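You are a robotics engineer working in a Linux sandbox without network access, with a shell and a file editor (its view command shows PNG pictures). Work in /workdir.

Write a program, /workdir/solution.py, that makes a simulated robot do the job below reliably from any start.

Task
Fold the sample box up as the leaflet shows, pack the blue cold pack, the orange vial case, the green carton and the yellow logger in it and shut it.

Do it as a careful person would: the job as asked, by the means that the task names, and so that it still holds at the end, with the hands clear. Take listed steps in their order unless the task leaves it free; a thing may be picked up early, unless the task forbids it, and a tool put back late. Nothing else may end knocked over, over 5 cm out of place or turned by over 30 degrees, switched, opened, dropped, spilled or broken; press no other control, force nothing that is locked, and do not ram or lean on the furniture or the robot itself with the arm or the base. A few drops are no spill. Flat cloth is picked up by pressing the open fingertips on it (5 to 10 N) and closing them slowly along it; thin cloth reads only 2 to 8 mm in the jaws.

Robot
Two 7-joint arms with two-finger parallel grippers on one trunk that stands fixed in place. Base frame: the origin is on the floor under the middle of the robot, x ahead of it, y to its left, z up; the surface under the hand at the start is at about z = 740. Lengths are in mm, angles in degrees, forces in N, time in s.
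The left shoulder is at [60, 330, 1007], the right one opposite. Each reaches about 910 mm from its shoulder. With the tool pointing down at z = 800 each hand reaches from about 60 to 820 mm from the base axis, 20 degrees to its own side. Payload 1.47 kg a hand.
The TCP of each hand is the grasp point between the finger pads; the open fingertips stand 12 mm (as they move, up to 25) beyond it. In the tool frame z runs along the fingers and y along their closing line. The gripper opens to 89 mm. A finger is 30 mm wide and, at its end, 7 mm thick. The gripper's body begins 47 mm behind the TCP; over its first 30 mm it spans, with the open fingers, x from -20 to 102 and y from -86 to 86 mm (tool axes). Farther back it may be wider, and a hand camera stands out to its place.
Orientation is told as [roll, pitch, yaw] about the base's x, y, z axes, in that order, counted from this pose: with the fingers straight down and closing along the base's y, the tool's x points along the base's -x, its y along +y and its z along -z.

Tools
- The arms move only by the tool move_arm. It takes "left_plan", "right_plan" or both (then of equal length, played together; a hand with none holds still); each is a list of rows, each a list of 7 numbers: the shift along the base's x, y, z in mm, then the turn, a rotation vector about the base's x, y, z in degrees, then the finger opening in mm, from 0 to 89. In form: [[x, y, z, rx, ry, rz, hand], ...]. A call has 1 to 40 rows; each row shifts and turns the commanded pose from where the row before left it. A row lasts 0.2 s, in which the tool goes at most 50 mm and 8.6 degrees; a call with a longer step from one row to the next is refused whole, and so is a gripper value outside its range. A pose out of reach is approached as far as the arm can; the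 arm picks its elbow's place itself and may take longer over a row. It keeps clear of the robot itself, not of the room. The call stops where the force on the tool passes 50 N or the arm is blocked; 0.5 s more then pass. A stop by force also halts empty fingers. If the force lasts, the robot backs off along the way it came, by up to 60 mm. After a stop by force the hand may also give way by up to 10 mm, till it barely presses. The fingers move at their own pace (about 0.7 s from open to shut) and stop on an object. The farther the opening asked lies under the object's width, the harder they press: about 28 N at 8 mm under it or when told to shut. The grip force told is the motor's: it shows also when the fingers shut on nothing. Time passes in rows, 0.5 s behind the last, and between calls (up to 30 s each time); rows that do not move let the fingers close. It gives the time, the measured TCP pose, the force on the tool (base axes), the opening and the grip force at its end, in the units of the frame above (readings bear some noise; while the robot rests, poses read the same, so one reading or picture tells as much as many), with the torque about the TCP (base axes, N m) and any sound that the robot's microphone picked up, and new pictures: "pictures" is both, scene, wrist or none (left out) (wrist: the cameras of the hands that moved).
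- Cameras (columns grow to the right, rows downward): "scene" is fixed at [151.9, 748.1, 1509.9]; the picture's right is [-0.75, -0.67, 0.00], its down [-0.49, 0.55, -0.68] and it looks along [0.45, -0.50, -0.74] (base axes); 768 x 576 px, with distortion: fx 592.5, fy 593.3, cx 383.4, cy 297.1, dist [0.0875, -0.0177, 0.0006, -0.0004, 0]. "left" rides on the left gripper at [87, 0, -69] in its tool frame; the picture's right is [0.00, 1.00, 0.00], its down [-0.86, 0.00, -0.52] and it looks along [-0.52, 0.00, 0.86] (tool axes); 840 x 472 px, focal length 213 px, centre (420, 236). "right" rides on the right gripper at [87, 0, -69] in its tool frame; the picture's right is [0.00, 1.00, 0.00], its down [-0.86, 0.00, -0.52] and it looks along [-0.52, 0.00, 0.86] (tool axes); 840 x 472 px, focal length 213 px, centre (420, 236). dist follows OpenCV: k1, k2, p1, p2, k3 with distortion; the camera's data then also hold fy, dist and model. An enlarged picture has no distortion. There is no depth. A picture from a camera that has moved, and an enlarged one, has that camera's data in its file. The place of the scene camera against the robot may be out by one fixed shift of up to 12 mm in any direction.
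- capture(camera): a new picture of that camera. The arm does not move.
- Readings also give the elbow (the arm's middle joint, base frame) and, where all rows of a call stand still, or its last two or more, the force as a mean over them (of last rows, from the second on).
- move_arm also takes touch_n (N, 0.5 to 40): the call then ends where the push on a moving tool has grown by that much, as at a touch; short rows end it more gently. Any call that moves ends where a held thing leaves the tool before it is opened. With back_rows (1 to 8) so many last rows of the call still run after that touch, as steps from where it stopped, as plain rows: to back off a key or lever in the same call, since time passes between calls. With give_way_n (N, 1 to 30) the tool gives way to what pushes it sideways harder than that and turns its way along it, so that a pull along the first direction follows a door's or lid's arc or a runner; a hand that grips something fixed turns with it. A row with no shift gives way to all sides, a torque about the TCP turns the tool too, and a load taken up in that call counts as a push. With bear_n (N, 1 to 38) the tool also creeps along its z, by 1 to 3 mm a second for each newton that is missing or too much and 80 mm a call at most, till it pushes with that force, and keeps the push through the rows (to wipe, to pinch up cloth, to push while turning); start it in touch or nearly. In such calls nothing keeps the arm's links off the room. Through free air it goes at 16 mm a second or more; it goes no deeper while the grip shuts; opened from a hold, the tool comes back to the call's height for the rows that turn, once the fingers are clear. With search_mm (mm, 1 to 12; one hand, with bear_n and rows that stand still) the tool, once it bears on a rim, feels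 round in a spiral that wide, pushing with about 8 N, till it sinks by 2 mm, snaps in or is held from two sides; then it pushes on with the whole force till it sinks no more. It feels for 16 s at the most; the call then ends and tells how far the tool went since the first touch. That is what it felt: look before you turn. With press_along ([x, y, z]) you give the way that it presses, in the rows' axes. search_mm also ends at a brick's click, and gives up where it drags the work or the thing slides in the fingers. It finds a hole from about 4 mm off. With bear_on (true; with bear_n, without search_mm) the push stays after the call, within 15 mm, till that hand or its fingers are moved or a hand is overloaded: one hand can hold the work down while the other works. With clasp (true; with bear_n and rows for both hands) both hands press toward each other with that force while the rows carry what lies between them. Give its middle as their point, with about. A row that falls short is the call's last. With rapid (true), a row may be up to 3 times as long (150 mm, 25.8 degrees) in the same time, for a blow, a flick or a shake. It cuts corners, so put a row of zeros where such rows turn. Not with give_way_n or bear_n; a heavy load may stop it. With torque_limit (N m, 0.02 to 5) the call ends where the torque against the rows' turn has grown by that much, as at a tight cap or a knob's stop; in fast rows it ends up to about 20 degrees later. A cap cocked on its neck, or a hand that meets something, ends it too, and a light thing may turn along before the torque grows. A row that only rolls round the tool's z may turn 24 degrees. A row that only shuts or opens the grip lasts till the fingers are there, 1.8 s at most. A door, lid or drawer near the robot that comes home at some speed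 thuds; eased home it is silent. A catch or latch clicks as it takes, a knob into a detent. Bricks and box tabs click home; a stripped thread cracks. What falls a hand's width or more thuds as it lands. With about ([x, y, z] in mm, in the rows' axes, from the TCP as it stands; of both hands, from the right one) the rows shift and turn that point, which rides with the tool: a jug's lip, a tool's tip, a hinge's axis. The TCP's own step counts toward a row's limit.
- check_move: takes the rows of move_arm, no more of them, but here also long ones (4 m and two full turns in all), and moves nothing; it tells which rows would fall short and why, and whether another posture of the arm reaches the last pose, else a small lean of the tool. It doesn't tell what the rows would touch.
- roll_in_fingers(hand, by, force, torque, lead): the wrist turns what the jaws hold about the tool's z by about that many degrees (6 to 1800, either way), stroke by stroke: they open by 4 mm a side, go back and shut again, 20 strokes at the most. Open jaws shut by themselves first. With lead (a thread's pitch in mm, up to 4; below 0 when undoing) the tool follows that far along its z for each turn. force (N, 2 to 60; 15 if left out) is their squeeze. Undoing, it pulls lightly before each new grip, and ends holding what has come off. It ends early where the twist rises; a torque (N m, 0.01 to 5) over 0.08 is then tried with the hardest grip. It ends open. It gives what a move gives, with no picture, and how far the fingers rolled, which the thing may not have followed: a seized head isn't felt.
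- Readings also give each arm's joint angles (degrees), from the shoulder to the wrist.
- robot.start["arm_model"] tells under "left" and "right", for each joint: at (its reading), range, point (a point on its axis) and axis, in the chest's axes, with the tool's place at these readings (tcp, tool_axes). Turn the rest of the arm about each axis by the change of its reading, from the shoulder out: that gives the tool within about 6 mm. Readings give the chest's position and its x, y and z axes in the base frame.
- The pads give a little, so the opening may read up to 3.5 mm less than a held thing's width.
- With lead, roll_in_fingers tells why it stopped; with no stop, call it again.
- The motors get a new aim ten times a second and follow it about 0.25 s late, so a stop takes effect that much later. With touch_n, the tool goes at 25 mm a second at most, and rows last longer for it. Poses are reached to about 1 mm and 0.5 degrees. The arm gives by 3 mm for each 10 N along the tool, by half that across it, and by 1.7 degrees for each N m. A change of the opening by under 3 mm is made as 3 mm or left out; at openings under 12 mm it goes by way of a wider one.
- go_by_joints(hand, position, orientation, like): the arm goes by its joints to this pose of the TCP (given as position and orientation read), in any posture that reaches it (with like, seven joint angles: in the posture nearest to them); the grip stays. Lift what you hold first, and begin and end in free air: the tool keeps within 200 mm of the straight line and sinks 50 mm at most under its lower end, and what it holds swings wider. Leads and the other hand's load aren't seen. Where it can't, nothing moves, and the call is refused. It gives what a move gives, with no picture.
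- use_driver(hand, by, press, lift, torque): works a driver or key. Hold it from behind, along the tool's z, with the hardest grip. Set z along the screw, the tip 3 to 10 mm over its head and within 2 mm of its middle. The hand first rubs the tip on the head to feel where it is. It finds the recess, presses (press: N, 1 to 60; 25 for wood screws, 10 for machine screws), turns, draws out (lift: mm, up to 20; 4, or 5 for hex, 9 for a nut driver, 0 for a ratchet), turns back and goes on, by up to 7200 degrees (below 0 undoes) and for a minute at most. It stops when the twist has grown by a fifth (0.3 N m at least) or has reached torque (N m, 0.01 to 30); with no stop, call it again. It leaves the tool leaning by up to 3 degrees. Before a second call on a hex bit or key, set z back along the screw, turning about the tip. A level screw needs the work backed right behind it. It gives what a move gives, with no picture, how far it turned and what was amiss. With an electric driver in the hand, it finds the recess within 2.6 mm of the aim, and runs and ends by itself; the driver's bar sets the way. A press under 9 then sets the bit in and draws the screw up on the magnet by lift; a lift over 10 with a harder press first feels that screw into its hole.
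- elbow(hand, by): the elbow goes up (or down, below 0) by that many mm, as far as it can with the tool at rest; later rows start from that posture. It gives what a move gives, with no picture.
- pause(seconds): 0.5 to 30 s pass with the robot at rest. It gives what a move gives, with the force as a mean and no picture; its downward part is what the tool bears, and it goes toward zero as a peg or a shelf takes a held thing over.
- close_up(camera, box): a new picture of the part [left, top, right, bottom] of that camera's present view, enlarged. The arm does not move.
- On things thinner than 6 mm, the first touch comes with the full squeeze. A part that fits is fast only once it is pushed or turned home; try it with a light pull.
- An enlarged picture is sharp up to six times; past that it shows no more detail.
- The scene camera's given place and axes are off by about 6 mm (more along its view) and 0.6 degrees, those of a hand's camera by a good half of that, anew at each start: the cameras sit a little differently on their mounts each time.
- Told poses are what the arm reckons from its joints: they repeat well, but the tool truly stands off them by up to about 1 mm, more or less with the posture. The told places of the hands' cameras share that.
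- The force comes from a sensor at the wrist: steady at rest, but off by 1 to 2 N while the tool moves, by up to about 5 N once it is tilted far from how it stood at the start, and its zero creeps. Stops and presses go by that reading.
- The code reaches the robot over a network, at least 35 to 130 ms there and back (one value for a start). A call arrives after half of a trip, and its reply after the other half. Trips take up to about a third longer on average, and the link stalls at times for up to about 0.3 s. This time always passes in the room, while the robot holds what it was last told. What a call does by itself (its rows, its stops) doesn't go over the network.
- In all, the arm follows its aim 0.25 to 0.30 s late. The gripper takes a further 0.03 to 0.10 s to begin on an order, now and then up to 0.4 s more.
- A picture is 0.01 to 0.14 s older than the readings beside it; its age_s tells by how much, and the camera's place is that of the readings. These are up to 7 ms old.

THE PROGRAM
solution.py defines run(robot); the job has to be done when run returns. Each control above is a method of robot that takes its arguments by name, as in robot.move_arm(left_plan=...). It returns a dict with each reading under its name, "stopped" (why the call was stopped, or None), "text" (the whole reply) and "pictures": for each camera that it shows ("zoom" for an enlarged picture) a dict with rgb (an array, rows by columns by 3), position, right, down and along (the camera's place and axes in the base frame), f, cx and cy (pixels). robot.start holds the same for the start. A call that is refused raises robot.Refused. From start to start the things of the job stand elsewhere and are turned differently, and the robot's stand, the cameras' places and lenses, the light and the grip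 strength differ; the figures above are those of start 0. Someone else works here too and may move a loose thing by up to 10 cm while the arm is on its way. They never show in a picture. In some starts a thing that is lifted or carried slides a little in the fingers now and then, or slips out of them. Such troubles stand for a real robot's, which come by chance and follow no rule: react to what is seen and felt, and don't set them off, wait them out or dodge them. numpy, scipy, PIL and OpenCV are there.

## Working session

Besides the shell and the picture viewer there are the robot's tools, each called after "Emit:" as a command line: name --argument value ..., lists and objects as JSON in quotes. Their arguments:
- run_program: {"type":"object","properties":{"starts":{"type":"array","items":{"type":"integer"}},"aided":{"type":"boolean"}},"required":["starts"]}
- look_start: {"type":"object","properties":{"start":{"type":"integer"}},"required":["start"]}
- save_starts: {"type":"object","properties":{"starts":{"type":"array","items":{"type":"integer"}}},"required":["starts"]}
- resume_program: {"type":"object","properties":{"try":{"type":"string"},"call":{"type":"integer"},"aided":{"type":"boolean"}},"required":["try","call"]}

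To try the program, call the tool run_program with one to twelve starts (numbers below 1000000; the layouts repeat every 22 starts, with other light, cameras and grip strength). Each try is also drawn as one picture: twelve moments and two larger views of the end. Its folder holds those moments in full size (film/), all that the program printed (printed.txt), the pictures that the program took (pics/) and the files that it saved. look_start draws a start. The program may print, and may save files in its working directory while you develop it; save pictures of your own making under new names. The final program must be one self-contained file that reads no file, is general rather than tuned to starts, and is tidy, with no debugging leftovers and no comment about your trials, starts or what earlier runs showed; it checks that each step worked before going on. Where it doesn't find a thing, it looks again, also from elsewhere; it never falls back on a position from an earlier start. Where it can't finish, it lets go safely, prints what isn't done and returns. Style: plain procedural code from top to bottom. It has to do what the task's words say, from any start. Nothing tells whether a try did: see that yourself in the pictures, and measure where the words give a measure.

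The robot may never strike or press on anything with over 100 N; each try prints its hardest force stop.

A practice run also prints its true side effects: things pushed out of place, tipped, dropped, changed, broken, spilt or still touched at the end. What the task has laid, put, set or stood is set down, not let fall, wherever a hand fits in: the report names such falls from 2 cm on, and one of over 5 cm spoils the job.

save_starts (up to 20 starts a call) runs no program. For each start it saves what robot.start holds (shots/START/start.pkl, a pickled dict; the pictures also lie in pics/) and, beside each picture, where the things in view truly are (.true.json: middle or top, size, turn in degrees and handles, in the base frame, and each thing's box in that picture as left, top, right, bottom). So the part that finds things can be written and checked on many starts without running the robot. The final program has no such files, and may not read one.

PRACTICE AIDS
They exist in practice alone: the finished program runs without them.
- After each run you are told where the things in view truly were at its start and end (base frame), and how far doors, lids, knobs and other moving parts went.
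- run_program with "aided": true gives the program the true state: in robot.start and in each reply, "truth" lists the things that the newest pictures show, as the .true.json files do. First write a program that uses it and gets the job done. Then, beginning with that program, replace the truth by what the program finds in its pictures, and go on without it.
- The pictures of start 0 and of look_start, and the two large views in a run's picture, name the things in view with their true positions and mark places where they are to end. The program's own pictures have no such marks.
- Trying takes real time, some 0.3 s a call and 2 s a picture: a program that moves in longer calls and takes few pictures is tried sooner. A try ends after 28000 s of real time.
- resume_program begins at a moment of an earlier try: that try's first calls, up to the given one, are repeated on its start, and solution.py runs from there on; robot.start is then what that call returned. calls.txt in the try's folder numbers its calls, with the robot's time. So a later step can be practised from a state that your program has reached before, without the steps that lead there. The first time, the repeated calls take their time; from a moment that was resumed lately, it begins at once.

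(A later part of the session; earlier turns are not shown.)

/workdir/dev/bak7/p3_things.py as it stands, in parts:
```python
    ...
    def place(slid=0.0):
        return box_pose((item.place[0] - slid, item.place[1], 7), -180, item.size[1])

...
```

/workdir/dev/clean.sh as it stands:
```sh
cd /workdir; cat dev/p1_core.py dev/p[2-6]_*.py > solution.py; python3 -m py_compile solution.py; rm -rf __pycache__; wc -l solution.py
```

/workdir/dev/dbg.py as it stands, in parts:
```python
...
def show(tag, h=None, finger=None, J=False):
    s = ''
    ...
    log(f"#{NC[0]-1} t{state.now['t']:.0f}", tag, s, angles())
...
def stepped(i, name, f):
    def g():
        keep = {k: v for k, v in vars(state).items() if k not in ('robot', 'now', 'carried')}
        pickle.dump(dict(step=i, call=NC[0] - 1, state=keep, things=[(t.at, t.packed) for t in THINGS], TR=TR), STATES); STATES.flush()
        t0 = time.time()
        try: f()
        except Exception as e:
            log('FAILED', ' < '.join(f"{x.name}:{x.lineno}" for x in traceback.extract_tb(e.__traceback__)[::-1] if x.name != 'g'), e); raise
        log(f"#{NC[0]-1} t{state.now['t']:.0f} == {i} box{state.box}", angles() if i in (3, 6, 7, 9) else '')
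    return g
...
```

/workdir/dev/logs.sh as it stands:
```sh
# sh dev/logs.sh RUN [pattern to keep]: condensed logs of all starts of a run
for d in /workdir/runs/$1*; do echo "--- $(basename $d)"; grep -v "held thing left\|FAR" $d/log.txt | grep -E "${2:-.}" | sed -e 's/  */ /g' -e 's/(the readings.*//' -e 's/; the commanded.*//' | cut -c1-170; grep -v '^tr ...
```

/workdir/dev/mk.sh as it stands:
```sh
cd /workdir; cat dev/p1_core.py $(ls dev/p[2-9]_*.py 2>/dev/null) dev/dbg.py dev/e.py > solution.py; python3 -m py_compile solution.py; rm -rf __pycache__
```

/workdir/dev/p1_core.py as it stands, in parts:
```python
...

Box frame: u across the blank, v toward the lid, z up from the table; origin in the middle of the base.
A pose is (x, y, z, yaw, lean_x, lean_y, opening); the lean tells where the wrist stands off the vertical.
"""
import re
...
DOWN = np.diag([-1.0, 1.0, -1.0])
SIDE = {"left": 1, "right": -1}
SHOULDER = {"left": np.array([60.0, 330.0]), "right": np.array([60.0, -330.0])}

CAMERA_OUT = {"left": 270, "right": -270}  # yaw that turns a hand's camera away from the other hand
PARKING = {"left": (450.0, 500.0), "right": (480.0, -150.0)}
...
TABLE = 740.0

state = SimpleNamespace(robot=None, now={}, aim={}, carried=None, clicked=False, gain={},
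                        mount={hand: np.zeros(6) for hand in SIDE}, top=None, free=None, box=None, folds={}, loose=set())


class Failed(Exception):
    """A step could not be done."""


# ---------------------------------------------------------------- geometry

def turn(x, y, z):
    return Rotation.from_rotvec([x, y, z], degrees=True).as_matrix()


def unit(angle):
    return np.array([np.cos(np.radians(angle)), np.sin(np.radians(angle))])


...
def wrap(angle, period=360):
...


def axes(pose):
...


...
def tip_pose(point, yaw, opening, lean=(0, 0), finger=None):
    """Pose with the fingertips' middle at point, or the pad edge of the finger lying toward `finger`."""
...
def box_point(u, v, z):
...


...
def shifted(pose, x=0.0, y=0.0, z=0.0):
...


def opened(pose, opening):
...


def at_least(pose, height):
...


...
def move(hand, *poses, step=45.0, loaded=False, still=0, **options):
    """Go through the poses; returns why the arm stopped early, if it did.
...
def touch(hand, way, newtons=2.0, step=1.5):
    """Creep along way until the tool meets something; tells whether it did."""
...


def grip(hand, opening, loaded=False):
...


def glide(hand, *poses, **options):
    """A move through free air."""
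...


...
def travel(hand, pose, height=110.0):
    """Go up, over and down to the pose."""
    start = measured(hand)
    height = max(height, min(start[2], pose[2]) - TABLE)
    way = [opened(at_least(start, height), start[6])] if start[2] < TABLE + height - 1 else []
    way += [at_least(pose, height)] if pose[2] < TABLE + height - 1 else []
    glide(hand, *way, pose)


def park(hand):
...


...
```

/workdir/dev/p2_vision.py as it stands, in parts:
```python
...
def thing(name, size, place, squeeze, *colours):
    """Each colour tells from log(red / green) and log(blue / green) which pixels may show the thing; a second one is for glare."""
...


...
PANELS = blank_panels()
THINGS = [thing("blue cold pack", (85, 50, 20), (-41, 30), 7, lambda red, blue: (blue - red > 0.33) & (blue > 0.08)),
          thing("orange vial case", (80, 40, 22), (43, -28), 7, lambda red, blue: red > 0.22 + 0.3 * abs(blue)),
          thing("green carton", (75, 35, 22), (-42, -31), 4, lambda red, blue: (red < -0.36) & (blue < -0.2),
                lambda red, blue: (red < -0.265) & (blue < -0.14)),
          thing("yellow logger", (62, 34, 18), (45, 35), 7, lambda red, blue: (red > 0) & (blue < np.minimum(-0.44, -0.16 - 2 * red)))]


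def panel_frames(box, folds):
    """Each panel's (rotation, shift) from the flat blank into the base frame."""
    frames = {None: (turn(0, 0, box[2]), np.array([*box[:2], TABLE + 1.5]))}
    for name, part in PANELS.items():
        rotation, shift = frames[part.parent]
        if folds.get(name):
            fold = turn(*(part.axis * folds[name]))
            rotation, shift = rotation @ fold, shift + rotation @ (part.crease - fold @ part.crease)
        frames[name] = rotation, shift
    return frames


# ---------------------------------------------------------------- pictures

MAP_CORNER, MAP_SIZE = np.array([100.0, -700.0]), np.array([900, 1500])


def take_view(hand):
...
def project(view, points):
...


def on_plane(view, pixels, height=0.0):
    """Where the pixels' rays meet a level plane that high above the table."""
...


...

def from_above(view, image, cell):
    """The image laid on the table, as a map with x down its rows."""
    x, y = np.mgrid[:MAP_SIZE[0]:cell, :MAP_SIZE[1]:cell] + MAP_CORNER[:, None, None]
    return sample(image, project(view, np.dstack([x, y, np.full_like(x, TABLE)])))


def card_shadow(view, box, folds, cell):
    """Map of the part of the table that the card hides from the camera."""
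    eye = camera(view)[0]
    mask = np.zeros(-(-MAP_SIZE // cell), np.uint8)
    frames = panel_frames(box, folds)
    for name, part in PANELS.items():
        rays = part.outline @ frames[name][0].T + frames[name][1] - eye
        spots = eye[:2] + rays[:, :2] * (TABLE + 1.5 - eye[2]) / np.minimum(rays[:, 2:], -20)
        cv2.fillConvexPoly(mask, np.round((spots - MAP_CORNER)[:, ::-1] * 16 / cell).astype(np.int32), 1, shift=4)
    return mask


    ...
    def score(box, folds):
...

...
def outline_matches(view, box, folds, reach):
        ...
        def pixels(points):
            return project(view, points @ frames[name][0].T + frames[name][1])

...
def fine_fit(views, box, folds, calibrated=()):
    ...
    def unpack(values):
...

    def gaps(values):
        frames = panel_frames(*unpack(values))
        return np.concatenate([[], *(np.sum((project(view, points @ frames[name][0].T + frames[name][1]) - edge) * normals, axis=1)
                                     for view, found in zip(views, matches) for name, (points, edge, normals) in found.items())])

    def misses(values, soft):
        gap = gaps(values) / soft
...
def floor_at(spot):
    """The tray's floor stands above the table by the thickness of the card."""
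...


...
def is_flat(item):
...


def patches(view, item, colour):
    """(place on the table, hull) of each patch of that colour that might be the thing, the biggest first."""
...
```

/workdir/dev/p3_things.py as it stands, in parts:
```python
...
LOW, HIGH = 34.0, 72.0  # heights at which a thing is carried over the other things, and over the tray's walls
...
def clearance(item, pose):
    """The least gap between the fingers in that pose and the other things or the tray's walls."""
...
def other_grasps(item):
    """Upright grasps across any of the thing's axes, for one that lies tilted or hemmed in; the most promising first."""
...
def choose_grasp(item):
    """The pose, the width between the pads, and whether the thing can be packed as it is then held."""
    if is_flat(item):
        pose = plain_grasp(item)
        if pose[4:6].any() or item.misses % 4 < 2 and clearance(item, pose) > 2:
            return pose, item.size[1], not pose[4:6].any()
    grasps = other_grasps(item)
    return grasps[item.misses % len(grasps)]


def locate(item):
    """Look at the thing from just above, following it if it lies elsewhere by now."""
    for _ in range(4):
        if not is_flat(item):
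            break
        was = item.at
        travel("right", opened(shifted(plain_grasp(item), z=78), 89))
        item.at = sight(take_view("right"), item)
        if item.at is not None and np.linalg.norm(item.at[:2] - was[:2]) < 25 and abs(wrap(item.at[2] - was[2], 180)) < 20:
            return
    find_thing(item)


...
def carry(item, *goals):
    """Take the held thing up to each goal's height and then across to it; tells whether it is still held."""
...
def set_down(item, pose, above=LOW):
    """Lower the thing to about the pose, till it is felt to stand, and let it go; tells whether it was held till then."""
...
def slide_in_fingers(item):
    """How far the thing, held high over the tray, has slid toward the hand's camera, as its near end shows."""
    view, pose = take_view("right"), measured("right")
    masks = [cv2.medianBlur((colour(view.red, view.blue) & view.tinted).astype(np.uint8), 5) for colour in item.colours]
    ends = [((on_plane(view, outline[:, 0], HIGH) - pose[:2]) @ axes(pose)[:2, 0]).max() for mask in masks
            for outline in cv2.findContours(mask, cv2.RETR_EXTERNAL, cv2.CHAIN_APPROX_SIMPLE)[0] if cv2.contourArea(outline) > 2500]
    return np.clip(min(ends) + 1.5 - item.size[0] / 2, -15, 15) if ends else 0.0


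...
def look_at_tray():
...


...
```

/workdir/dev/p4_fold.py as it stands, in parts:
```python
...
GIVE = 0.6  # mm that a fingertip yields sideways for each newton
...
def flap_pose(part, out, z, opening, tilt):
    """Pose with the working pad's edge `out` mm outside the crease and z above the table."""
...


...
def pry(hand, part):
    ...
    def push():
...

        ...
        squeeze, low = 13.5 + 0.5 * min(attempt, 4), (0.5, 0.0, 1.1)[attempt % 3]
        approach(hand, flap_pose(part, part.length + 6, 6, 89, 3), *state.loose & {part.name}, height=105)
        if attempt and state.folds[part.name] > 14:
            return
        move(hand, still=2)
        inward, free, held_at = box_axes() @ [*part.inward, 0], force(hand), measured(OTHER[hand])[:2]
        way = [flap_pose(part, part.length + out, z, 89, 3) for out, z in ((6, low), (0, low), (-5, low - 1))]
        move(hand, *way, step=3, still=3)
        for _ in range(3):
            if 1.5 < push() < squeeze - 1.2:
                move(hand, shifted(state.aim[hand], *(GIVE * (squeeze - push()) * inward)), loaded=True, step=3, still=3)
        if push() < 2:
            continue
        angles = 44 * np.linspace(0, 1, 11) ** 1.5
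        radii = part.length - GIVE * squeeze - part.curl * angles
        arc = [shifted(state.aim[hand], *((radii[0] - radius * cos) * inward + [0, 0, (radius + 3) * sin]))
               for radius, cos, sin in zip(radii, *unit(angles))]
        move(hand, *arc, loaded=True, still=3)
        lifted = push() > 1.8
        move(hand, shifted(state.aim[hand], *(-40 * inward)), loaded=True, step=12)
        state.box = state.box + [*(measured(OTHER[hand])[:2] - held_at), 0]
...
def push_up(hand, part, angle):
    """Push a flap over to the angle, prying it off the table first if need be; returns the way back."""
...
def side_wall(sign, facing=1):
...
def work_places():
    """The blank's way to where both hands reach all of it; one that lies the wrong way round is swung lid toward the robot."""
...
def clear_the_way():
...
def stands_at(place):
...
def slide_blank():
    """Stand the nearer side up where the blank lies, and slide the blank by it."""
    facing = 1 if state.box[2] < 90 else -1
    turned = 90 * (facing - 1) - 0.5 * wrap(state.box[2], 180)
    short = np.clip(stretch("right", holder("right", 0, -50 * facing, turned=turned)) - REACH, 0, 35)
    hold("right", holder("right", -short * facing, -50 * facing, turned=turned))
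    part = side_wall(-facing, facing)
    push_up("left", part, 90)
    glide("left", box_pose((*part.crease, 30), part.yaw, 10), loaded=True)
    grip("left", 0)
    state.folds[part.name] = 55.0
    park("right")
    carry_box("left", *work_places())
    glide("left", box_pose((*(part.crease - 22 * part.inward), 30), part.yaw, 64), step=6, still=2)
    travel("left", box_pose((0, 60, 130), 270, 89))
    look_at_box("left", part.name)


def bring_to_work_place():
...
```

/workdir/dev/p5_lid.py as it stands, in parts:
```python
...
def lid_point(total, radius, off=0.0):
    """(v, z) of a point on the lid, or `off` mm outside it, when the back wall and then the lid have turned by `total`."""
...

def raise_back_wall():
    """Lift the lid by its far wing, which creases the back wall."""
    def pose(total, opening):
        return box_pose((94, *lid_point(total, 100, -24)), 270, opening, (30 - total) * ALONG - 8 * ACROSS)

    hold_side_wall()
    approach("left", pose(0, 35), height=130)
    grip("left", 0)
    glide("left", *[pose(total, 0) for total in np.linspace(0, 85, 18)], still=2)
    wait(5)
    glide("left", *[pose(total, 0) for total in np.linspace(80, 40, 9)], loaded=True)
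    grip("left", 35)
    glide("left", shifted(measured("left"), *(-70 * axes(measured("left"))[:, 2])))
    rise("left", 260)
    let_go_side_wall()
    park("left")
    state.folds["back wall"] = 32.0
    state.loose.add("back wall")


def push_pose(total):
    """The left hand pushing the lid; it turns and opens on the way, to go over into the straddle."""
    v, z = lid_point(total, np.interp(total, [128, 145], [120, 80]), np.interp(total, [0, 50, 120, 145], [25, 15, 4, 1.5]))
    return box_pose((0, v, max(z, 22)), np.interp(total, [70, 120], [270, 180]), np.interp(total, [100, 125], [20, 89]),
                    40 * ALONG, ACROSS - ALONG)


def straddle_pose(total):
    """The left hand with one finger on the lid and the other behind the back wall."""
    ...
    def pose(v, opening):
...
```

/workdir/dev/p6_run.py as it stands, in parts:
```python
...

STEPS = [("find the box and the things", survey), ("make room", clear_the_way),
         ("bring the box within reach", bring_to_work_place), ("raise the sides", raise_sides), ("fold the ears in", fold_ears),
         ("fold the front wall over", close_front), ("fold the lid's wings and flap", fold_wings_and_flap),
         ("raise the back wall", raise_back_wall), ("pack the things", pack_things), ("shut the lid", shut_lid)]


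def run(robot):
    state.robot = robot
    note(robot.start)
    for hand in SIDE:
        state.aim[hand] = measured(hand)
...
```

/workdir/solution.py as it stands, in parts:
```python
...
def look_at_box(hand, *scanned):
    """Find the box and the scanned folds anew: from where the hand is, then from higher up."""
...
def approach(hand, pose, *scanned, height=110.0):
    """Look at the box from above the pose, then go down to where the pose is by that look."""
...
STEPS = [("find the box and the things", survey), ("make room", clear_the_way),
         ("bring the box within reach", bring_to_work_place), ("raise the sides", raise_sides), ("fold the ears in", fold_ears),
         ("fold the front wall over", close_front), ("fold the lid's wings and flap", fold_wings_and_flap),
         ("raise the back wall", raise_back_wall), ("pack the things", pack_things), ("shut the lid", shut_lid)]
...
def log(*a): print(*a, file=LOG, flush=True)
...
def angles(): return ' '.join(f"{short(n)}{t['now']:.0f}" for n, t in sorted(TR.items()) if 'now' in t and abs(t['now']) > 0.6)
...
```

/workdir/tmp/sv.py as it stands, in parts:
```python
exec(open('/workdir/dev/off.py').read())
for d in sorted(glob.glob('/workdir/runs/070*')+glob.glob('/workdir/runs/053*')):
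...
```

```bash
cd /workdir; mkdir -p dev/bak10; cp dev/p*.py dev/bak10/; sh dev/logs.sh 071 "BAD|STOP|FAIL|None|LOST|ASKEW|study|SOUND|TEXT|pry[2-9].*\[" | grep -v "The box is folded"
```

```text
--- 071_start100
 SOUND 141 heard: click, click
--- 071_start68
 SOUND 165 heard: click, click
--- 071_start88
 pry2 NS #68 out50.9 z0.4 push6.7 up-3.0 ['3']
 pry2 NS #72 out31.5 z32.1 push10.7 up-5.0 ['46']
 SOUND 185 heard: click, click
 LOST o #313 in carry w33.2 f0.0 tip[ -2.4 -150.9 37.4]
 study#323 o [ -30. -158. 65. 11. 0. 0.] [0.6] err[1. 0.7 0.3 0. ] true uv[ -31. -159.] z0..22 tilt0
 LOST o #331 in carry w33.2 f0.0 tip[ 26.3 -145.7 37.7]
 study#341 o [ 20. -155. 108. 11. 0. 0.] [1.] err[ 0.6 1.1 -0.2 0. ] true uv[ 20. -156.] z0..22 tilt0
 LOST y #400 in carry w26.5 f0.0 tip[ 26.2 -145. 38.5]
 study#410 y [ 25. -144. 95. 9. 0. 0.] [0.6] err[0.2 0.5 0.4 0. ] true uv[ 25. -145.] z0..18 tilt0
--- 071_start89
 SOUND 140 heard: click, click
--- 071_start91
 SOUND 142 heard: click, click
 LOST g #279 in carry w31.2 f0.0 tip[ -24.7 -145.2 37.9]
 study#289 g [ -38. -160. 84. 11. 0. 0.] [9.1 1.4] err[0.3 0.4 0.5 0. ] true uv[ -39. -160.] z0..22 tilt0
--- 071_start92
 SOUND 162 heard: click, click
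--- 071_start93
 SOUND 161 heard: click, click
--- 071_start94
 SOUND 170 heard: click, click
--- 071_start95
 sight#16 b None true uv[-352. 268.] z0..20 tilt0
 sight#16 y None true uv[-244. 437.] z0..18 tilt0
 SOUND 141 heard: click, click
--- 071_start96
 SOUND 142 heard: click, click
--- 071_start97
 pry2 f #138 out108.2 z0.4 push4.3 up-1.5 ['-0']
 pry2 f #142 out63.1 z67.8 push2.8 up-0.1 ['26']
 SOUND 165 heard: click, click
 LOST o #290 in take w32.8 f0.0 tip[ 155.3 -356.5 3. ]
 study#300 o [ 96. -406. 177. 11. 0. 0.] [0.8] err[-0.4 0.6 -0.6 0. ] true uv[ 97. -406.] z0..22 tilt0
 LOST o #308 in carry w33.2 f0.0 tip[ 26.7 -145.2 38.1]
 study#318 o [ 42. -199. 108. 11. 0. 0.] [0.7] err[-1.1 0.9 0.1 0. ] true uv[ 43. -199.] z0..22 tilt0
--- 071_start98
 sight#16 y None true uv[ -23. -436.] z0..18 tilt0
 SOUND 154 heard: click, click
```

View /workdir/runs/071_start88/film.png

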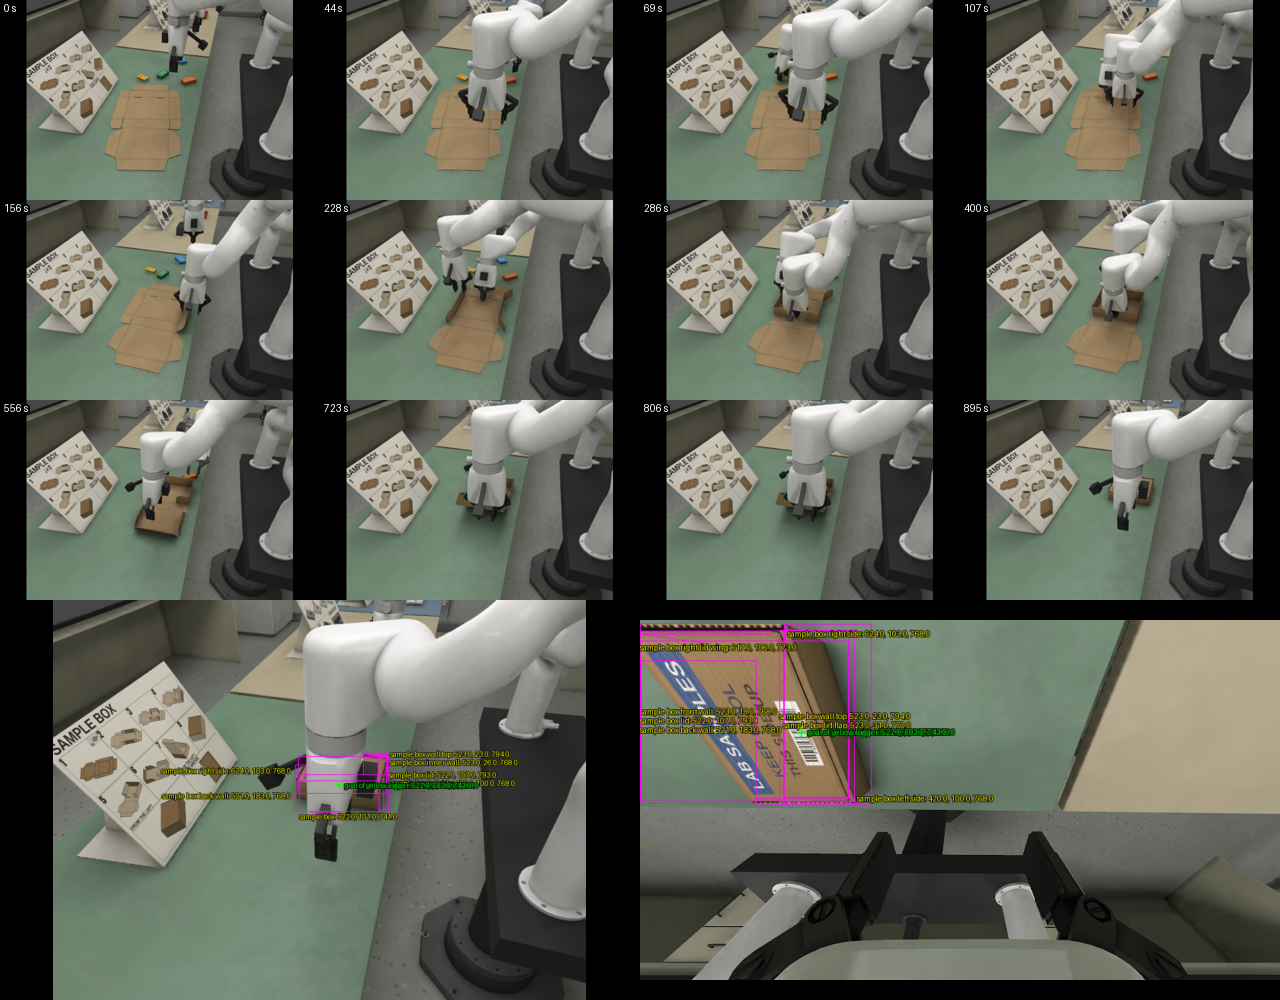

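```bash
cd /workdir; grep -h "look#.* b[0-9]" runs/071*/log.txt runs/070*/log.txt | grep -v "lid\| l[0-9]" | grep -o " b[0-9]*/[0-9]*" | sort | uniq -c | tr -s ' \n' ' '; echo
python3 - <<'E'
def sub(p,old,new):
    p='/workdir/dev/'+p; s=open(p).read(); assert s.count(old)==1,(p,old,s.count(old)); open(p,'w').write(s.replace(old,new))
sub('p4_fold.py','''    """Stand the nearer side up where the blank lies, and slide the blank by it."""
    facing = 1 if state.box[2] < 90 else -1
''','''    """Stand the nearer side up where the blank lies and slide the blank by it, unless someone has just moved it."""
    was, facing = state.box, 1 if state.box[2] < 90 else -1
''')
sub('p4_fold.py','''    part = side_wall(-facing, facing)
    push_up("left", part, 90)
''','''    part = side_wall(-facing, facing)
    travel("left", flap_pose(part, part.length, 110, 89, 0))
    look_at_box("left")
    if not stands_at(was):
        park("right")
        return
    push_up("left", part, 90)
''')
sub('p4_fold.py','''    for _ in range(3):
        slide_blank()
        if stands_at(work_places()[-1]):
            return
''','''    for _ in range(4):
        clear_the_way()
        slide_blank()
        if stands_at(work_places()[-1]):
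            return
        park("left")
''')
sub('p5_lid.py','''def raise_back_wall():
    """Lift the lid by its far wing, which creases the back wall."""
''','''def lift_lid(lying):
    """Lift the lid by its far wing from the angle it lies at, which creases the back wall."""
''')
sub('p5_lid.py','''    approach("left", pose(0, 35), height=130)
    grip("left", 0)
    glide("left", *[pose(total, 0) for total in np.linspace(0, 85, 18)], still=2)
''','''    approach("left", pose(lying, 35), height=130)
    grip("left", 0)
    glide("left", *[pose(total, 0) for total in np.linspace(lying, 85, 18)], still=2)
''')
sub('p5_lid.py','''    park("left")
    state.folds["back wall"] = 32.0
    state.loose.add("back wall")
''','''    park("left")


def raise_back_wall():
    for _ in range(3):
        lift_lid(max(0.0, state.folds["back wall"]))
        state.folds["back wall"] = 32.0
        state.loose.add("back wall")
        look_at_tray()
        if state.folds["back wall"] > 18:
            return
    raise Failed("the back wall would not come up")
''')
sub('p6_run.py','''STEPS = [("find the box and the things", survey), ("make room", clear_the_way),
         ("bring the box within reach", bring_to_work_place), ("raise the sides", raise_sides), ("fold the ears in", fold_ears),
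         ("fold the front wall over", close_front), ("fold the lid's wings and flap", fold_wings_and_flap),
         ("raise the back wall", raise_back_wall), ("pack the things", pack_things), ("shut the lid", shut_lid)]
''','''STEPS = [("find the box and the things", survey),
         ("bring the box within reach", bring_to_work_place),
         ("raise the sides", raise_sides),
         ("fold the ears in", fold_ears),
         ("fold the front wall over", close_front),
         ("fold the lid's wings and flap", fold_wings_and_flap),
         ("raise the back wall", raise_back_wall),
         ("pack the things", pack_things),
         ("shut the lid", shut_lid)]
''')
sub('p3_things.py','''    grasps = other_grasps(item)
''','''    grasps = other_grasps(item)
    if not grasps:
        raise Failed("the %s cannot be grasped as it lies" % item.name)
''')
sub('p1_core.py','''    way = [opened(at_least(start, height), start[6])] if start[2] < TABLE + height - 1 else []
    way += [at_least(pose, height)] if pose[2] < TABLE + height - 1 else []
    glide(hand, *way, pose)
''','''    glide(hand, *[at_least(end, height) for end in (start, pose) if end[2] < TABLE + height - 1], pose)
''')
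sub('dbg.py','i in (3, 6, 7, 9)','i in (2, 5, 6, 8)')
E
sh dev/clean.sh; awk 'length>130' solution.py | wc -l; awk 'length>120' solution.py | wc -l; python3 -m pyflakes solution.py 2>&1 | head; awk 'length>130 {print NR": "$0}' solution.py
```

```text
 10 b32/31 6 b32/32 1 b33/30 7 b33/31 3 b33/32 4 b33/33 1 b34/33 
1384 solution.py
14
37
python3.13: No module named pyflakes
250:     """Each colour tells from log(red / green) and log(blue / green) which pixels may show the thing; a second one is for glare."""
261:           thing("yellow logger", (62, 34, 18), (45, 35), 7, lambda red, blue: (red > 0) & (blue < np.minimum(-0.44, -0.16 - 2 * red)))]
373:             folds[name] = max(angles, key=lambda angle: score(starts[0], {**folds, name: angle}) - 4e-6 * min(40, abs(angle - was)))
424:         return np.concatenate([[], *(np.sum((project(view, points @ frames[name][0].T + frames[name][1]) - edge) * normals, axis=1)
449:     for outline in cv2.findContours(cv2.medianBlur(view.white.astype(np.uint8), 5), cv2.RETR_EXTERNAL, cv2.CHAIN_APPROX_SIMPLE)[0]:
525:     for outline in sorted(cv2.findContours(mask, cv2.RETR_EXTERNAL, cv2.CHAIN_APPROX_SIMPLE)[0], key=cv2.contourArea, reverse=True):
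529:         if 0.25 < cv2.contourArea(spots) / np.prod(item.size[:2]) < 7 and cv2.pointPolygonTest(state.top, middle.tolist(), True) > -20:
545:     best = min((least_squares(misses, [2, *start[:free]], loss="soft_l1", max_nfev=20) for start in starts), key=lambda fit: fit.cost)
578:         hulls = [next((hull for middle, hull in patches(view, item, colour) if np.linalg.norm(middle - spot) < 70), None) for view in views]
656:     """The pose that has a flat thing's sides between the pads. A far one is reached by leaning along it, and turns as they close."""
679:             merit = min(clearance(item, pose), 4) + 0.2 * (pose[6] - span + depth) - 4 * abs(shift) - 8 * abs(frame[2, axis]) - (axis != 1)
812:     if carry(item, at_least(over, high * (82 + np.linalg.norm(block, axis=1).max()))) and set_down(item, goal, HIGH if high else LOW):
837:             for outline in cv2.findContours(mask, cv2.RETR_EXTERNAL, cv2.CHAIN_APPROX_SIMPLE)[0] if cv2.contourArea(outline) > 2500]
1155:     """Pinch the wall and stroke it down, which leads the tabs into their slots, then press on its top; till they are heard to click."""
```

```bash
cd /workdir; for f in dev/p[1-6]_*.py; do awk -v f=$(basename $f) 'length>120 {print f":"NR":"$0}' $f; done
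```

```text
p1_core.py:25:                        mount={hand: np.zeros(6) for hand in SIDE}, top=None, free=None, box=None, folds={}, loose=set())
p1_core.py:102:    return np.array([*(spin @ (pose[:2] - was[:2]) + now[:2]), pose[2], pose[3] + now[2] - was[2], *(spin @ pose[4:6]), pose[6]])
p2_vision.py:30:    """Each colour tells from log(red / green) and log(blue / green) which pixels may show the thing; a second one is for glare."""
p2_vision.py:41:          thing("yellow logger", (62, 34, 18), (45, 35), 7, lambda red, blue: (red > 0) & (blue < np.minimum(-0.44, -0.16 - 2 * red)))]
p2_vision.py:153:            folds[name] = max(angles, key=lambda angle: score(starts[0], {**folds, name: angle}) - 4e-6 * min(40, abs(angle - was)))
p2_vision.py:180:        drop = np.maximum(tan[:, 4:-8] - tan[:, 8:-4], 0) * (tan[:, :-12] > 0.24) * (tan[:, 12:] < 0.14) * (lit[:, 12:] > 0.9)
p2_vision.py:204:        return np.concatenate([[], *(np.sum((project(view, points @ frames[name][0].T + frames[name][1]) - edge) * normals, axis=1)
p2_vision.py:205:                                     for view, found in zip(views, matches) for name, (points, edge, normals) in found.items())])
p2_vision.py:229:    for outline in cv2.findContours(cv2.medianBlur(view.white.astype(np.uint8), 5), cv2.RETR_EXTERNAL, cv2.CHAIN_APPROX_SIMPLE)[0]:
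p2_vision.py:305:    for outline in sorted(cv2.findContours(mask, cv2.RETR_EXTERNAL, cv2.CHAIN_APPROX_SIMPLE)[0], key=cv2.contourArea, reverse=True):
p2_vision.py:309:        if 0.25 < cv2.contourArea(spots) / np.prod(item.size[:2]) < 7 and cv2.pointPolygonTest(state.top, middle.tolist(), True) > -20:
p2_vision.py:314:    """Fit the thing's rounded block to (view, hull) pairs by the first `free` numbers of its place; returns (miss, place)."""
p2_vision.py:325:    best = min((least_squares(misses, [2, *start[:free]], loss="soft_l1", max_nfev=20) for start in starts), key=lambda fit: fit.cost)
p2_vision.py:358:        hulls = [next((hull for middle, hull in patches(view, item, colour) if np.linalg.norm(middle - spot) < 70), None) for view in views]
p3_things.py:15:    blocks = [(np.array([*box_point(*middle, 0)[:2], state.box[2], 27.5, 0, 0]), np.array([*size, 55])) for middle, size in walls]
p3_things.py:25:    """The pose that has a flat thing's sides between the pads. A far one is reached by leaning along it, and turns as they close."""
p3_things.py:30:        tip = [*(item.at[:2] + 0.15 * lean * unit(along)), TABLE + floor_at(item.at) + 4 + 16 * np.sin(np.radians(lean))]
p3_things.py:38:    """Upright grasps across any of the thing's axes, for one that lies tilted or hemmed in; the most promising first."""
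p3_things.py:47:            pose = opened(tip_pose(tip, bearing + wrap(across + 90 - bearing, 180) - 180, item.size[axis]), min(89, span + spare))
p3_things.py:48:            merit = min(clearance(item, pose), 4) + 0.2 * (pose[6] - span + depth) - 4 * abs(shift) - 8 * abs(frame[2, axis]) - (axis != 1)
p3_things.py:73:        if item.at is not None and np.linalg.norm(item.at[:2] - was[:2]) < 25 and abs(wrap(item.at[2] - was[2], 180)) < 20:
p3_things.py:117:    """Lower the thing to about the pose, till it is felt to stand, and let it go; tells whether it was held till then."""
p3_things.py:142:    """Map of the table that these panels of the flat blank cover on its way through the places, and that far round them."""
p3_things.py:165:    """The pose over the spot that turns a thing, grasped tilted in this pose, as far toward flat as the hand can lean."""
p3_things.py:174:    """Lay the held thing flat on a free spot of the table. Over walls it goes high enough to swing down in the fingers."""
p3_things.py:181:    if carry(item, at_least(over, high * (82 + np.linalg.norm(block, axis=1).max()))) and set_down(item, goal, HIGH if high else LOW):
p3_things.py:206:            for outline in cv2.findContours(mask, cv2.RETR_EXTERNAL, cv2.CHAIN_APPROX_SIMPLE)[0] if cv2.contourArea(outline) > 2500]
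p3_things.py:211:    """Carry the held thing low to the tray and endways over its front wall, then turn it and set it down in its place."""
p4_fold.py:20:        if touch(hand, (0, 0, -24), 4) and not move(hand, still=4, bear_n=newtons, bear_on=True, press_along=[*slant, -1]):
p4_fold.py:32:    return SimpleNamespace(name=name, crease=np.array(crease, float), inward=np.array(inward, float), length=length, yaw=yaw,
p4_fold.py:68:                move(hand, shifted(state.aim[hand], *(GIVE * (squeeze - push()) * inward)), loaded=True, step=3, still=3)
p4_fold.py:140:    """The blank's way to where both hands reach all of it; one that lies the wrong way round is swung lid toward the robot."""
p4_fold.py:269:    """Pinch the wall and stroke it down, which leads the tabs into their slots, then press on its top; till they are heard to click."""
p5_lid.py:6:    """(v, z) of a point on the lid, or `off` mm outside it, when the back wall and then the lid have turned by `total`."""
p5_lid.py:52:    v, z = lid_point(total, np.interp(total, [128, 145], [120, 80]), np.interp(total, [0, 50, 120, 145], [25, 15, 4, 1.5]))
p5_lid.py:82:    """A lid that is creased already would bend too soon, so the back wall is pushed up, with the right hand backing the tray."""
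p5_lid.py:89:    glide("left", pose(90, 0), pose(89, 20), pose(87, 55), *map(straddle_pose, np.linspace(112, 146, 9)), step=8, still=2)
```

```bash
cd /workdir; cat > tmp/tidy.py <<'E'
def sub(p,old,new):
    p='/workdir/dev/'+p; s=open(p).read(); assert s.count(old)==1,(p,old,s.count(old)); open(p,'w').write(s.replace(old,new))
C,V,T,F,L='p1_core.py','p2_vision.py','p3_things.py','p4_fold.py','p5_lid.py'
sub(C,'''Box frame: u across the blank, v toward the lid, z up from the table; origin in the middle of the base.
A pose is (x, y, z, yaw, lean_x, lean_y, opening); the lean tells where the wrist stands off the vertical.
''','''The hands' cameras fit a model of the creased blank to its outline and find the things by colour and shape.
One hand holds the card while the other folds it in the leaflet's order; STEPS, at the end, lists the job.

Box frame: u across the blank, v toward the lid, z up from the table; origin in the middle of the base.
The box's place is (x, y, yaw); a fold is the angle by which a panel is turned up against its parent.
A pose is (x, y, z, yaw, lean_x, lean_y, opening); the lean tells where the wrist stands off the vertical.
''')
sub(C,'''SIDE = {"left": 1, "right": -1}
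SHOULDER = {"left": np.array([60.0, 330.0]), "right": np.array([60.0, -330.0])}

''','''SIDE = {"left": 1, "right": -1}
SHOULDER = {"left": np.array([60.0, 330.0]), "right": np.array([60.0, -330.0])}
''')
sub(C,'''state = SimpleNamespace(robot=None, now={}, aim={}, carried=None, clicked=False, gain={},
                        mount={hand: np.zeros(6) for hand in SIDE}, top=None, free=None, box=None, folds={}, loose=set())''',
'''state = SimpleNamespace(
    robot=None,
    now={},  # the latest readings
    aim={},  # each hand's last commanded pose
    clicked=False,  # whether a click has been heard
    carried=None,  # the thing in the right hand
    gain={},  # each camera's colour balance
    mount={hand: np.zeros(6) for hand in SIDE},  # each camera's shift and turn off its told place
    top=None,  # outline of the table
    free=None,  # map of where the table is bare
    box=None,  # the box's place
    folds={},  # each panel's fold
    loose=set())  # the panels that are creased but not held in place''')
sub(C,'''    return np.array([*(spin @ (pose[:2] - was[:2]) + now[:2]), pose[2], pose[3] + now[2] - was[2], *(spin @ pose[4:6]), pose[6]])
''','''    spot = spin @ (pose[:2] - was[:2]) + now[:2]
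    return np.array([*spot, pose[2], pose[3] + now[2] - was[2], *(spin @ pose[4:6]), pose[6]])
''')
sub(V,'''    """Each colour tells from log(red / green) and log(blue / green) which pixels may show the thing; a second one is for glare."""
''','''    """A thing to be packed at `place` in the tray, gripped by `squeeze` mm under its width.

    Each colour tells from log(red / green) and log(blue / green) which pixels may show it; a second one is for glare.
    """
''')
s=open('/workdir/dev/'+V).read(); old=s[s.index('THINGS = ['):s.index('\n\n\ndef panel_frames')]
sub(V,old,'''THINGS = [thing("blue cold pack", (85, 50, 20), (-41, 30), 7,
                lambda red, blue: (blue - red > 0.33) & (blue > 0.08)),
          thing("orange vial case", (80, 40, 22), (43, -28), 7,
                lambda red, blue: red > 0.22 + 0.3 * abs(blue)),
          thing("green carton", (75, 35, 22), (-42, -31), 4,
                lambda red, blue: (red < -0.36) & (blue < -0.2),
                lambda red, blue: (red < -0.265) & (blue < -0.14)),
          thing("yellow logger", (62, 34, 18), (45, 35), 7,
                lambda red, blue: (red > 0) & (blue < np.minimum(-0.44, -0.16 - 2 * red)))]''')
sub(V,'''            folds[name] = max(angles, key=lambda angle: score(starts[0], {**folds, name: angle}) - 4e-6 * min(40, abs(angle - was)))
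''','''            scores = [score(starts[0], {**folds, name: angle}) - 4e-6 * min(40, abs(angle - was)) for angle in angles]
            folds[name] = angles[np.argmax(scores)]
''')
sub(V,'''        drop = np.maximum(tan[:, 4:-8] - tan[:, 8:-4], 0) * (tan[:, :-12] > 0.24) * (tan[:, 12:] < 0.14) * (lit[:, 12:] > 0.9)
''','''        card_ends = (tan[:, :-12] > 0.24) & (tan[:, 12:] < 0.14) & (lit[:, 12:] > 0.9)
        drop = np.maximum(tan[:, 4:-8] - tan[:, 8:-4], 0) * card_ends
''')
sub(V,'''        frames = panel_frames(*unpack(values))
        return np.concatenate([[], *(np.sum((project(view, points @ frames[name][0].T + frames[name][1]) - edge) * normals, axis=1)
                                     for view, found in zip(views, matches) for name, (points, edge, normals) in found.items())])
''','''        frames = panel_frames(*unpack(values))
        parts = [np.sum((project(view, placed(frames[name], points)) - edge) * normals, axis=1)
                 for view, found in zip(views, matches) for name, (points, edge, normals) in found.items()]
        return np.concatenate([[], *parts])
''')
sub(V,'''    return frames


''','''    return frames


def placed(frame, points):
    return points @ frame[0].T + frame[1]


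''')
sub(V,"rays = part.outline @ frames[name][0].T + frames[name][1] - eye","rays = placed(frames[name], part.outline) - eye")
sub(V,"return project(view, points @ frames[name][0].T + frames[name][1])","return project(view, placed(frames[name], points))")
sub(V,'''def from_above(''','''def outlines(mask):
    return cv2.findContours(mask, cv2.RETR_EXTERNAL, cv2.CHAIN_APPROX_SIMPLE)[0]


def from_above(''')
sub(V,"for outline in cv2.findContours(cv2.medianBlur(view.white.astype(np.uint8), 5), cv2.RETR_EXTERNAL, cv2.CHAIN_APPROX_SIMPLE)[0]:","for outline in outlines(cv2.medianBlur(view.white.astype(np.uint8), 5)):")
sub(V,"sorted(cv2.findContours(mask, cv2.RETR_EXTERNAL, cv2.CHAIN_APPROX_SIMPLE)[0], key","sorted(outlines(mask), key")
sub(V,'''        if 0.25 < cv2.contourArea(spots) / np.prod(item.size[:2]) < 7 and cv2.pointPolygonTest(state.top, middle.tolist(), True) > -20:
''','''        on_table = cv2.pointPolygonTest(state.top, middle.tolist(), True) > -20
        if on_table and 0.25 < cv2.contourArea(spots) / np.prod(item.size[:2]) < 7:
''')
sub(V,'''"""Fit the thing's rounded block to (view, hull) pairs by the first `free` numbers of its place; returns (miss, place)."""''','''"""Fit the thing's block to (view, hull) pairs by the first `free` numbers of its place; returns (miss, place)."""''')
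sub(V,'''    best = min((least_squares(misses, [2, *start[:free]], loss="soft_l1", max_nfev=20) for start in starts), key=lambda fit: fit.cost)
''','''    fits = [least_squares(misses, [2, *start[:free]], loss="soft_l1", max_nfev=20) for start in starts]
    best = min(fits, key=lambda fit: fit.cost)
''')
sub(V,'''        hulls = [next((hull for middle, hull in patches(view, item, colour) if np.linalg.norm(middle - spot) < 70), None) for view in views]
        seen = [(view, hull) for view, hull in zip(views, hulls) if hull is not None]
''','''        near = [[hull for middle, hull in patches(view, item, colour) if np.linalg.norm(middle - spot) < 70]
                for view in views]
        seen = [(view, hulls[0]) for view, hulls in zip(views, near) if hulls]
''')
sub(T,'''    blocks = [(np.array([*box_point(*middle, 0)[:2], state.box[2], 27.5, 0, 0]), np.array([*size, 55])) for middle, size in walls]
''','''    blocks = [(np.array([*box_point(*middle, 0)[:2], state.box[2], 27.5, 0, 0]), np.array([*size, 55]))
              for middle, size in walls]
''')
sub(T,'''    """The pose that has a flat thing's sides between the pads. A far one is reached by leaning along it, and turns as they close."""
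''','''    """The pose that has a flat thing's sides between the pads.

    A far thing is reached by leaning along it, and turns as the pads close.
    """
''')
sub(T,'''        tip = [*(item.at[:2] + 0.15 * lean * unit(along)), TABLE + floor_at(item.at) + 4 + 16 * np.sin(np.radians(lean))]
        pose = tip_pose(np.array(tip), along - 180, item.size[1], -lean * unit(along))
''','''        spot, height = item.at[:2] + 0.15 * lean * unit(along), floor_at(item.at) + 4 + 16 * np.sin(np.radians(lean))
        pose = tip_pose(np.array([*spot, TABLE + height]), along - 180, item.size[1], -lean * unit(along))
''')
sub(T,'''"""Upright grasps across any of the thing's axes, for one that lies tilted or hemmed in; the most promising first."""''','''"""Upright grasps across any of the thing's axes, for one that lies tilted or hemmed in; the best first."""''')
sub(T,'''            pose = opened(tip_pose(tip, bearing + wrap(across + 90 - bearing, 180) - 180, item.size[axis]), min(89, span + spare))
            merit = min(clearance(item, pose), 4) + 0.2 * (pose[6] - span + depth) - 4 * abs(shift) - 8 * abs(frame[2, axis]) - (axis != 1)
''','''            yaw = bearing + wrap(across + 90 - bearing, 180) - 180
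            pose = opened(tip_pose(tip, yaw, item.size[axis]), min(89, span + spare))
            merit = min(clearance(item, pose), 4) + 0.2 * (pose[6] - span + depth)
            merit -= 4 * abs(shift) + 8 * abs(frame[2, axis]) + (axis != 1)
''')
sub(T,'''        if item.at is not None and np.linalg.norm(item.at[:2] - was[:2]) < 25 and abs(wrap(item.at[2] - was[2], 180)) < 20:
''','''        if is_flat(item) and np.linalg.norm(item.at[:2] - was[:2]) < 25 and abs(wrap(item.at[2] - was[2], 180)) < 20:
''')
sub(T,'''"""Lower the thing to about the pose, till it is felt to stand, and let it go; tells whether it was held till then."""''','''"""Lower the thing to about the pose till it is felt to stand, and let go; tells whether it was held till then."""''')
sub(T,'''"""Map of the table that these panels of the flat blank cover on its way through the places, and that far round them."""''','''"""Map of the table that these panels of the flat blank cover on its way through the places, with a margin."""''')
sub(T,'''"""The pose over the spot that turns a thing, grasped tilted in this pose, as far toward flat as the hand can lean."""''','''"""The pose over the spot that turns a thing, grasped tilted in this pose, as near flat as the hand can lean."""''')
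sub(T,'''"""Lay the held thing flat on a free spot of the table. Over walls it goes high enough to swing down in the fingers."""''','''"""Lay the held thing flat on a free spot. Over walls it goes high enough to swing down in the fingers."""''')
sub(T,'''    if carry(item, at_least(over, high * (82 + np.linalg.norm(block, axis=1).max()))) and set_down(item, goal, HIGH if high else LOW):
''','''    if high:
        over = at_least(over, 82 + np.linalg.norm(block, axis=1).max())
    if carry(item, over) and set_down(item, goal, HIGH if high else LOW):
''')
sub(T,'''    masks = [cv2.medianBlur((colour(view.red, view.blue) & view.tinted).astype(np.uint8), 5) for colour in item.colours]
    ends = [((on_plane(view, outline[:, 0], HIGH) - pose[:2]) @ axes(pose)[:2, 0]).max() for mask in masks
            for outline in cv2.findContours(mask, cv2.RETR_EXTERNAL, cv2.CHAIN_APPROX_SIMPLE)[0] if cv2.contourArea(outline) > 2500]
''','''    masks = [cv2.medianBlur((colour(view.red, view.blue) & view.tinted).astype(np.uint8), 5) for colour in item.colours]
    ends = [((on_plane(view, outline[:, 0], HIGH) - pose[:2]) @ axes(pose)[:2, 0]).max()
            for mask in masks for outline in outlines(mask) if cv2.contourArea(outline) > 2500]
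''')
sub(T,'''"""Carry the held thing low to the tray and endways over its front wall, then turn it and set it down in its place."""''','''"""Carry the held thing to the tray and endways over its front wall, then turn it and set it down in its place."""''')
sub(F,'''        if touch(hand, (0, 0, -24), 4) and not move(hand, still=4, bear_n=newtons, bear_on=True, press_along=[*slant, -1]):
''','''        touched = touch(hand, (0, 0, -24), 4)
        if touched and not move(hand, still=4, bear_n=newtons, bear_on=True, press_along=[*slant, -1]):
''')
sub(F,'''    return SimpleNamespace(name=name, crease=np.array(crease, float), inward=np.array(inward, float), length=length, yaw=yaw,
                           spring=spring, most=most, curl=curl)''','''    return SimpleNamespace(name=name, crease=np.array(crease, float), inward=np.array(inward, float), length=length,
                           yaw=yaw, spring=spring, most=most, curl=curl)''')
sub(F,'''                move(hand, shifted(state.aim[hand], *(GIVE * (squeeze - push()) * inward)), loaded=True, step=3, still=3)
''','''                further = GIVE * (squeeze - push()) * inward
                move(hand, shifted(state.aim[hand], *further), loaded=True, step=3, still=3)
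''')
sub(F,'''"""The blank's way to where both hands reach all of it; one that lies the wrong way round is swung lid toward the robot."""''','''"""The blank's way to where both hands reach all of it; one that lies the wrong way round is swung about first."""''')
sub(F,'''"""Pinch the wall and stroke it down, which leads the tabs into their slots, then press on its top; till they are heard to click."""''','''"""Stroke the pinched wall down to lead the tabs into their slots, then press on its top, till they click."""''')
sub(L,'''"""(v, z) of a point on the lid, or `off` mm outside it, when the back wall and then the lid have turned by `total`."""''','''"""(v, z) of a point on the lid, or `off` mm outside it, when back wall and then lid have turned by `total`."""''')
sub(L,'''    v, z = lid_point(total, np.interp(total, [128, 145], [120, 80]), np.interp(total, [0, 50, 120, 145], [25, 15, 4, 1.5]))
''','''    radius, off = np.interp(total, [128, 145], [120, 80]), np.interp(total, [0, 50, 120, 145], [25, 15, 4, 1.5])
    v, z = lid_point(total, radius, off)
''')
sub(L,'''"""A lid that is creased already would bend too soon, so the back wall is pushed up, with the right hand backing the tray."""''','''"""A creased lid would bend too soon, so the back wall is pushed up, with the right hand backing the tray."""''')
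sub(L,'''    glide("left", pose(90, 0), pose(89, 20), pose(87, 55), *map(straddle_pose, np.linspace(112, 146, 9)), step=8, still=2)
''','''    over = map(straddle_pose, np.linspace(112, 146, 9))
    glide("left", pose(90, 0), pose(89, 20), pose(87, 55), *over, step=8, still=2)
''')
E
python3 tmp/tidy.py && sh dev/clean.sh && awk 'length>120 {print NR": "$0}' solution.py
cat > tmp/lint.py <<'E'
import ast,builtins,collections
src=open('/workdir/solution.py').read(); t=ast.parse(src)
uses=collections.Counter(n.id for n in ast.walk(t) if isinstance(n,ast.Name) and isinstance(n.ctx,ast.Load))
top=set()
for n in t.body:
    names=[n.name] if isinstance(n,(ast.FunctionDef,ast.ClassDef)) else [x.id for x in ast.walk(n) if isinstance(x,ast.Name) and isinstance(x.ctx,ast.Store)] if isinstance(n,ast.Assign) else [a.asname or a.name for a in n.names] if isinstance(n,(ast.Import,ast.ImportFrom)) else []
    for x in names:
        if x in top: print('twice',x)
        top.add(x)
        if not uses[x]: print('unused',x)
for f in t.body:
    if isinstance(f,ast.FunctionDef):
        st={n.id for n in ast.walk(f) if isinstance(n,ast.Name) and isinstance(n.ctx,ast.Store)}|{a.arg for n in ast.walk(f) if isinstance(n,ast.arguments) for a in n.args+n.kwonlyargs+[x for x in (n.vararg,n.kwarg) if x]}|{n.name for n in ast.walk(f) if isinstance(n,(ast.FunctionDef,ast.ExceptHandler)) and n is not f and n.name}
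        ld={n.id for n in ast.walk(f) if isinstance(n,ast.Name) and isinstance(n.ctx,ast.Load)}
        if st-ld-{'_'}: print(f.name,'unused local',st-ld-{'_'})
        if ld-st-top-set(dir(builtins)): print(f.name,'undefined',ld-st-top-set(dir(builtins)))
        if st&top: print(f.name,'shadows',st&top)
E
python3 tmp/lint.py
```

```text
1432 solution.py
unused run
stretch shadows {'hand'}
within_reach shadows {'hand'}
measured shadows {'hand'}
force shadows {'hand'}
move shadows {'hand'}
touch shadows {'hand'}
grip shadows {'hand'}
glide shadows {'hand'}
rise shadows {'hand'}
travel shadows {'hand'}
park shadows {'hand'}
unfold_arm shadows {'hand'}
take_view shadows {'hand'}
see_box shadows {'hand'}
look_at_box shadows {'hand'}
approach shadows {'hand'}
views_from shadows {'hand'}
survey shadows {'hand'}
holder shadows {'hand'}
hold shadows {'hand'}
pry shadows {'hand'}
push_up shadows {'hand'}
set_fold shadows {'hand'}
carry_box shadows {'hand'}
sweep_ear shadows {'hand'}
fold_two_ears shadows {'hand'}
let_go shadows {'hand'}
run shadows {'hand'}
```

```bash
cd /workdir; cat > dev/x.py <<'E'
def experiment():
    global look_at_box
    real = look_at_box
    def once(hand, *a):
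        global look_at_box
        look_at_box = real
    look_at_box = once
    state.box = state.box + [-55, 75, -14]
    bring_to_work_place()
    show('end', 'left')
    raise Failed('end of test')
E
python3 dev/res.py 071_start89 1 x
```

```text
071_start89 call 16
```

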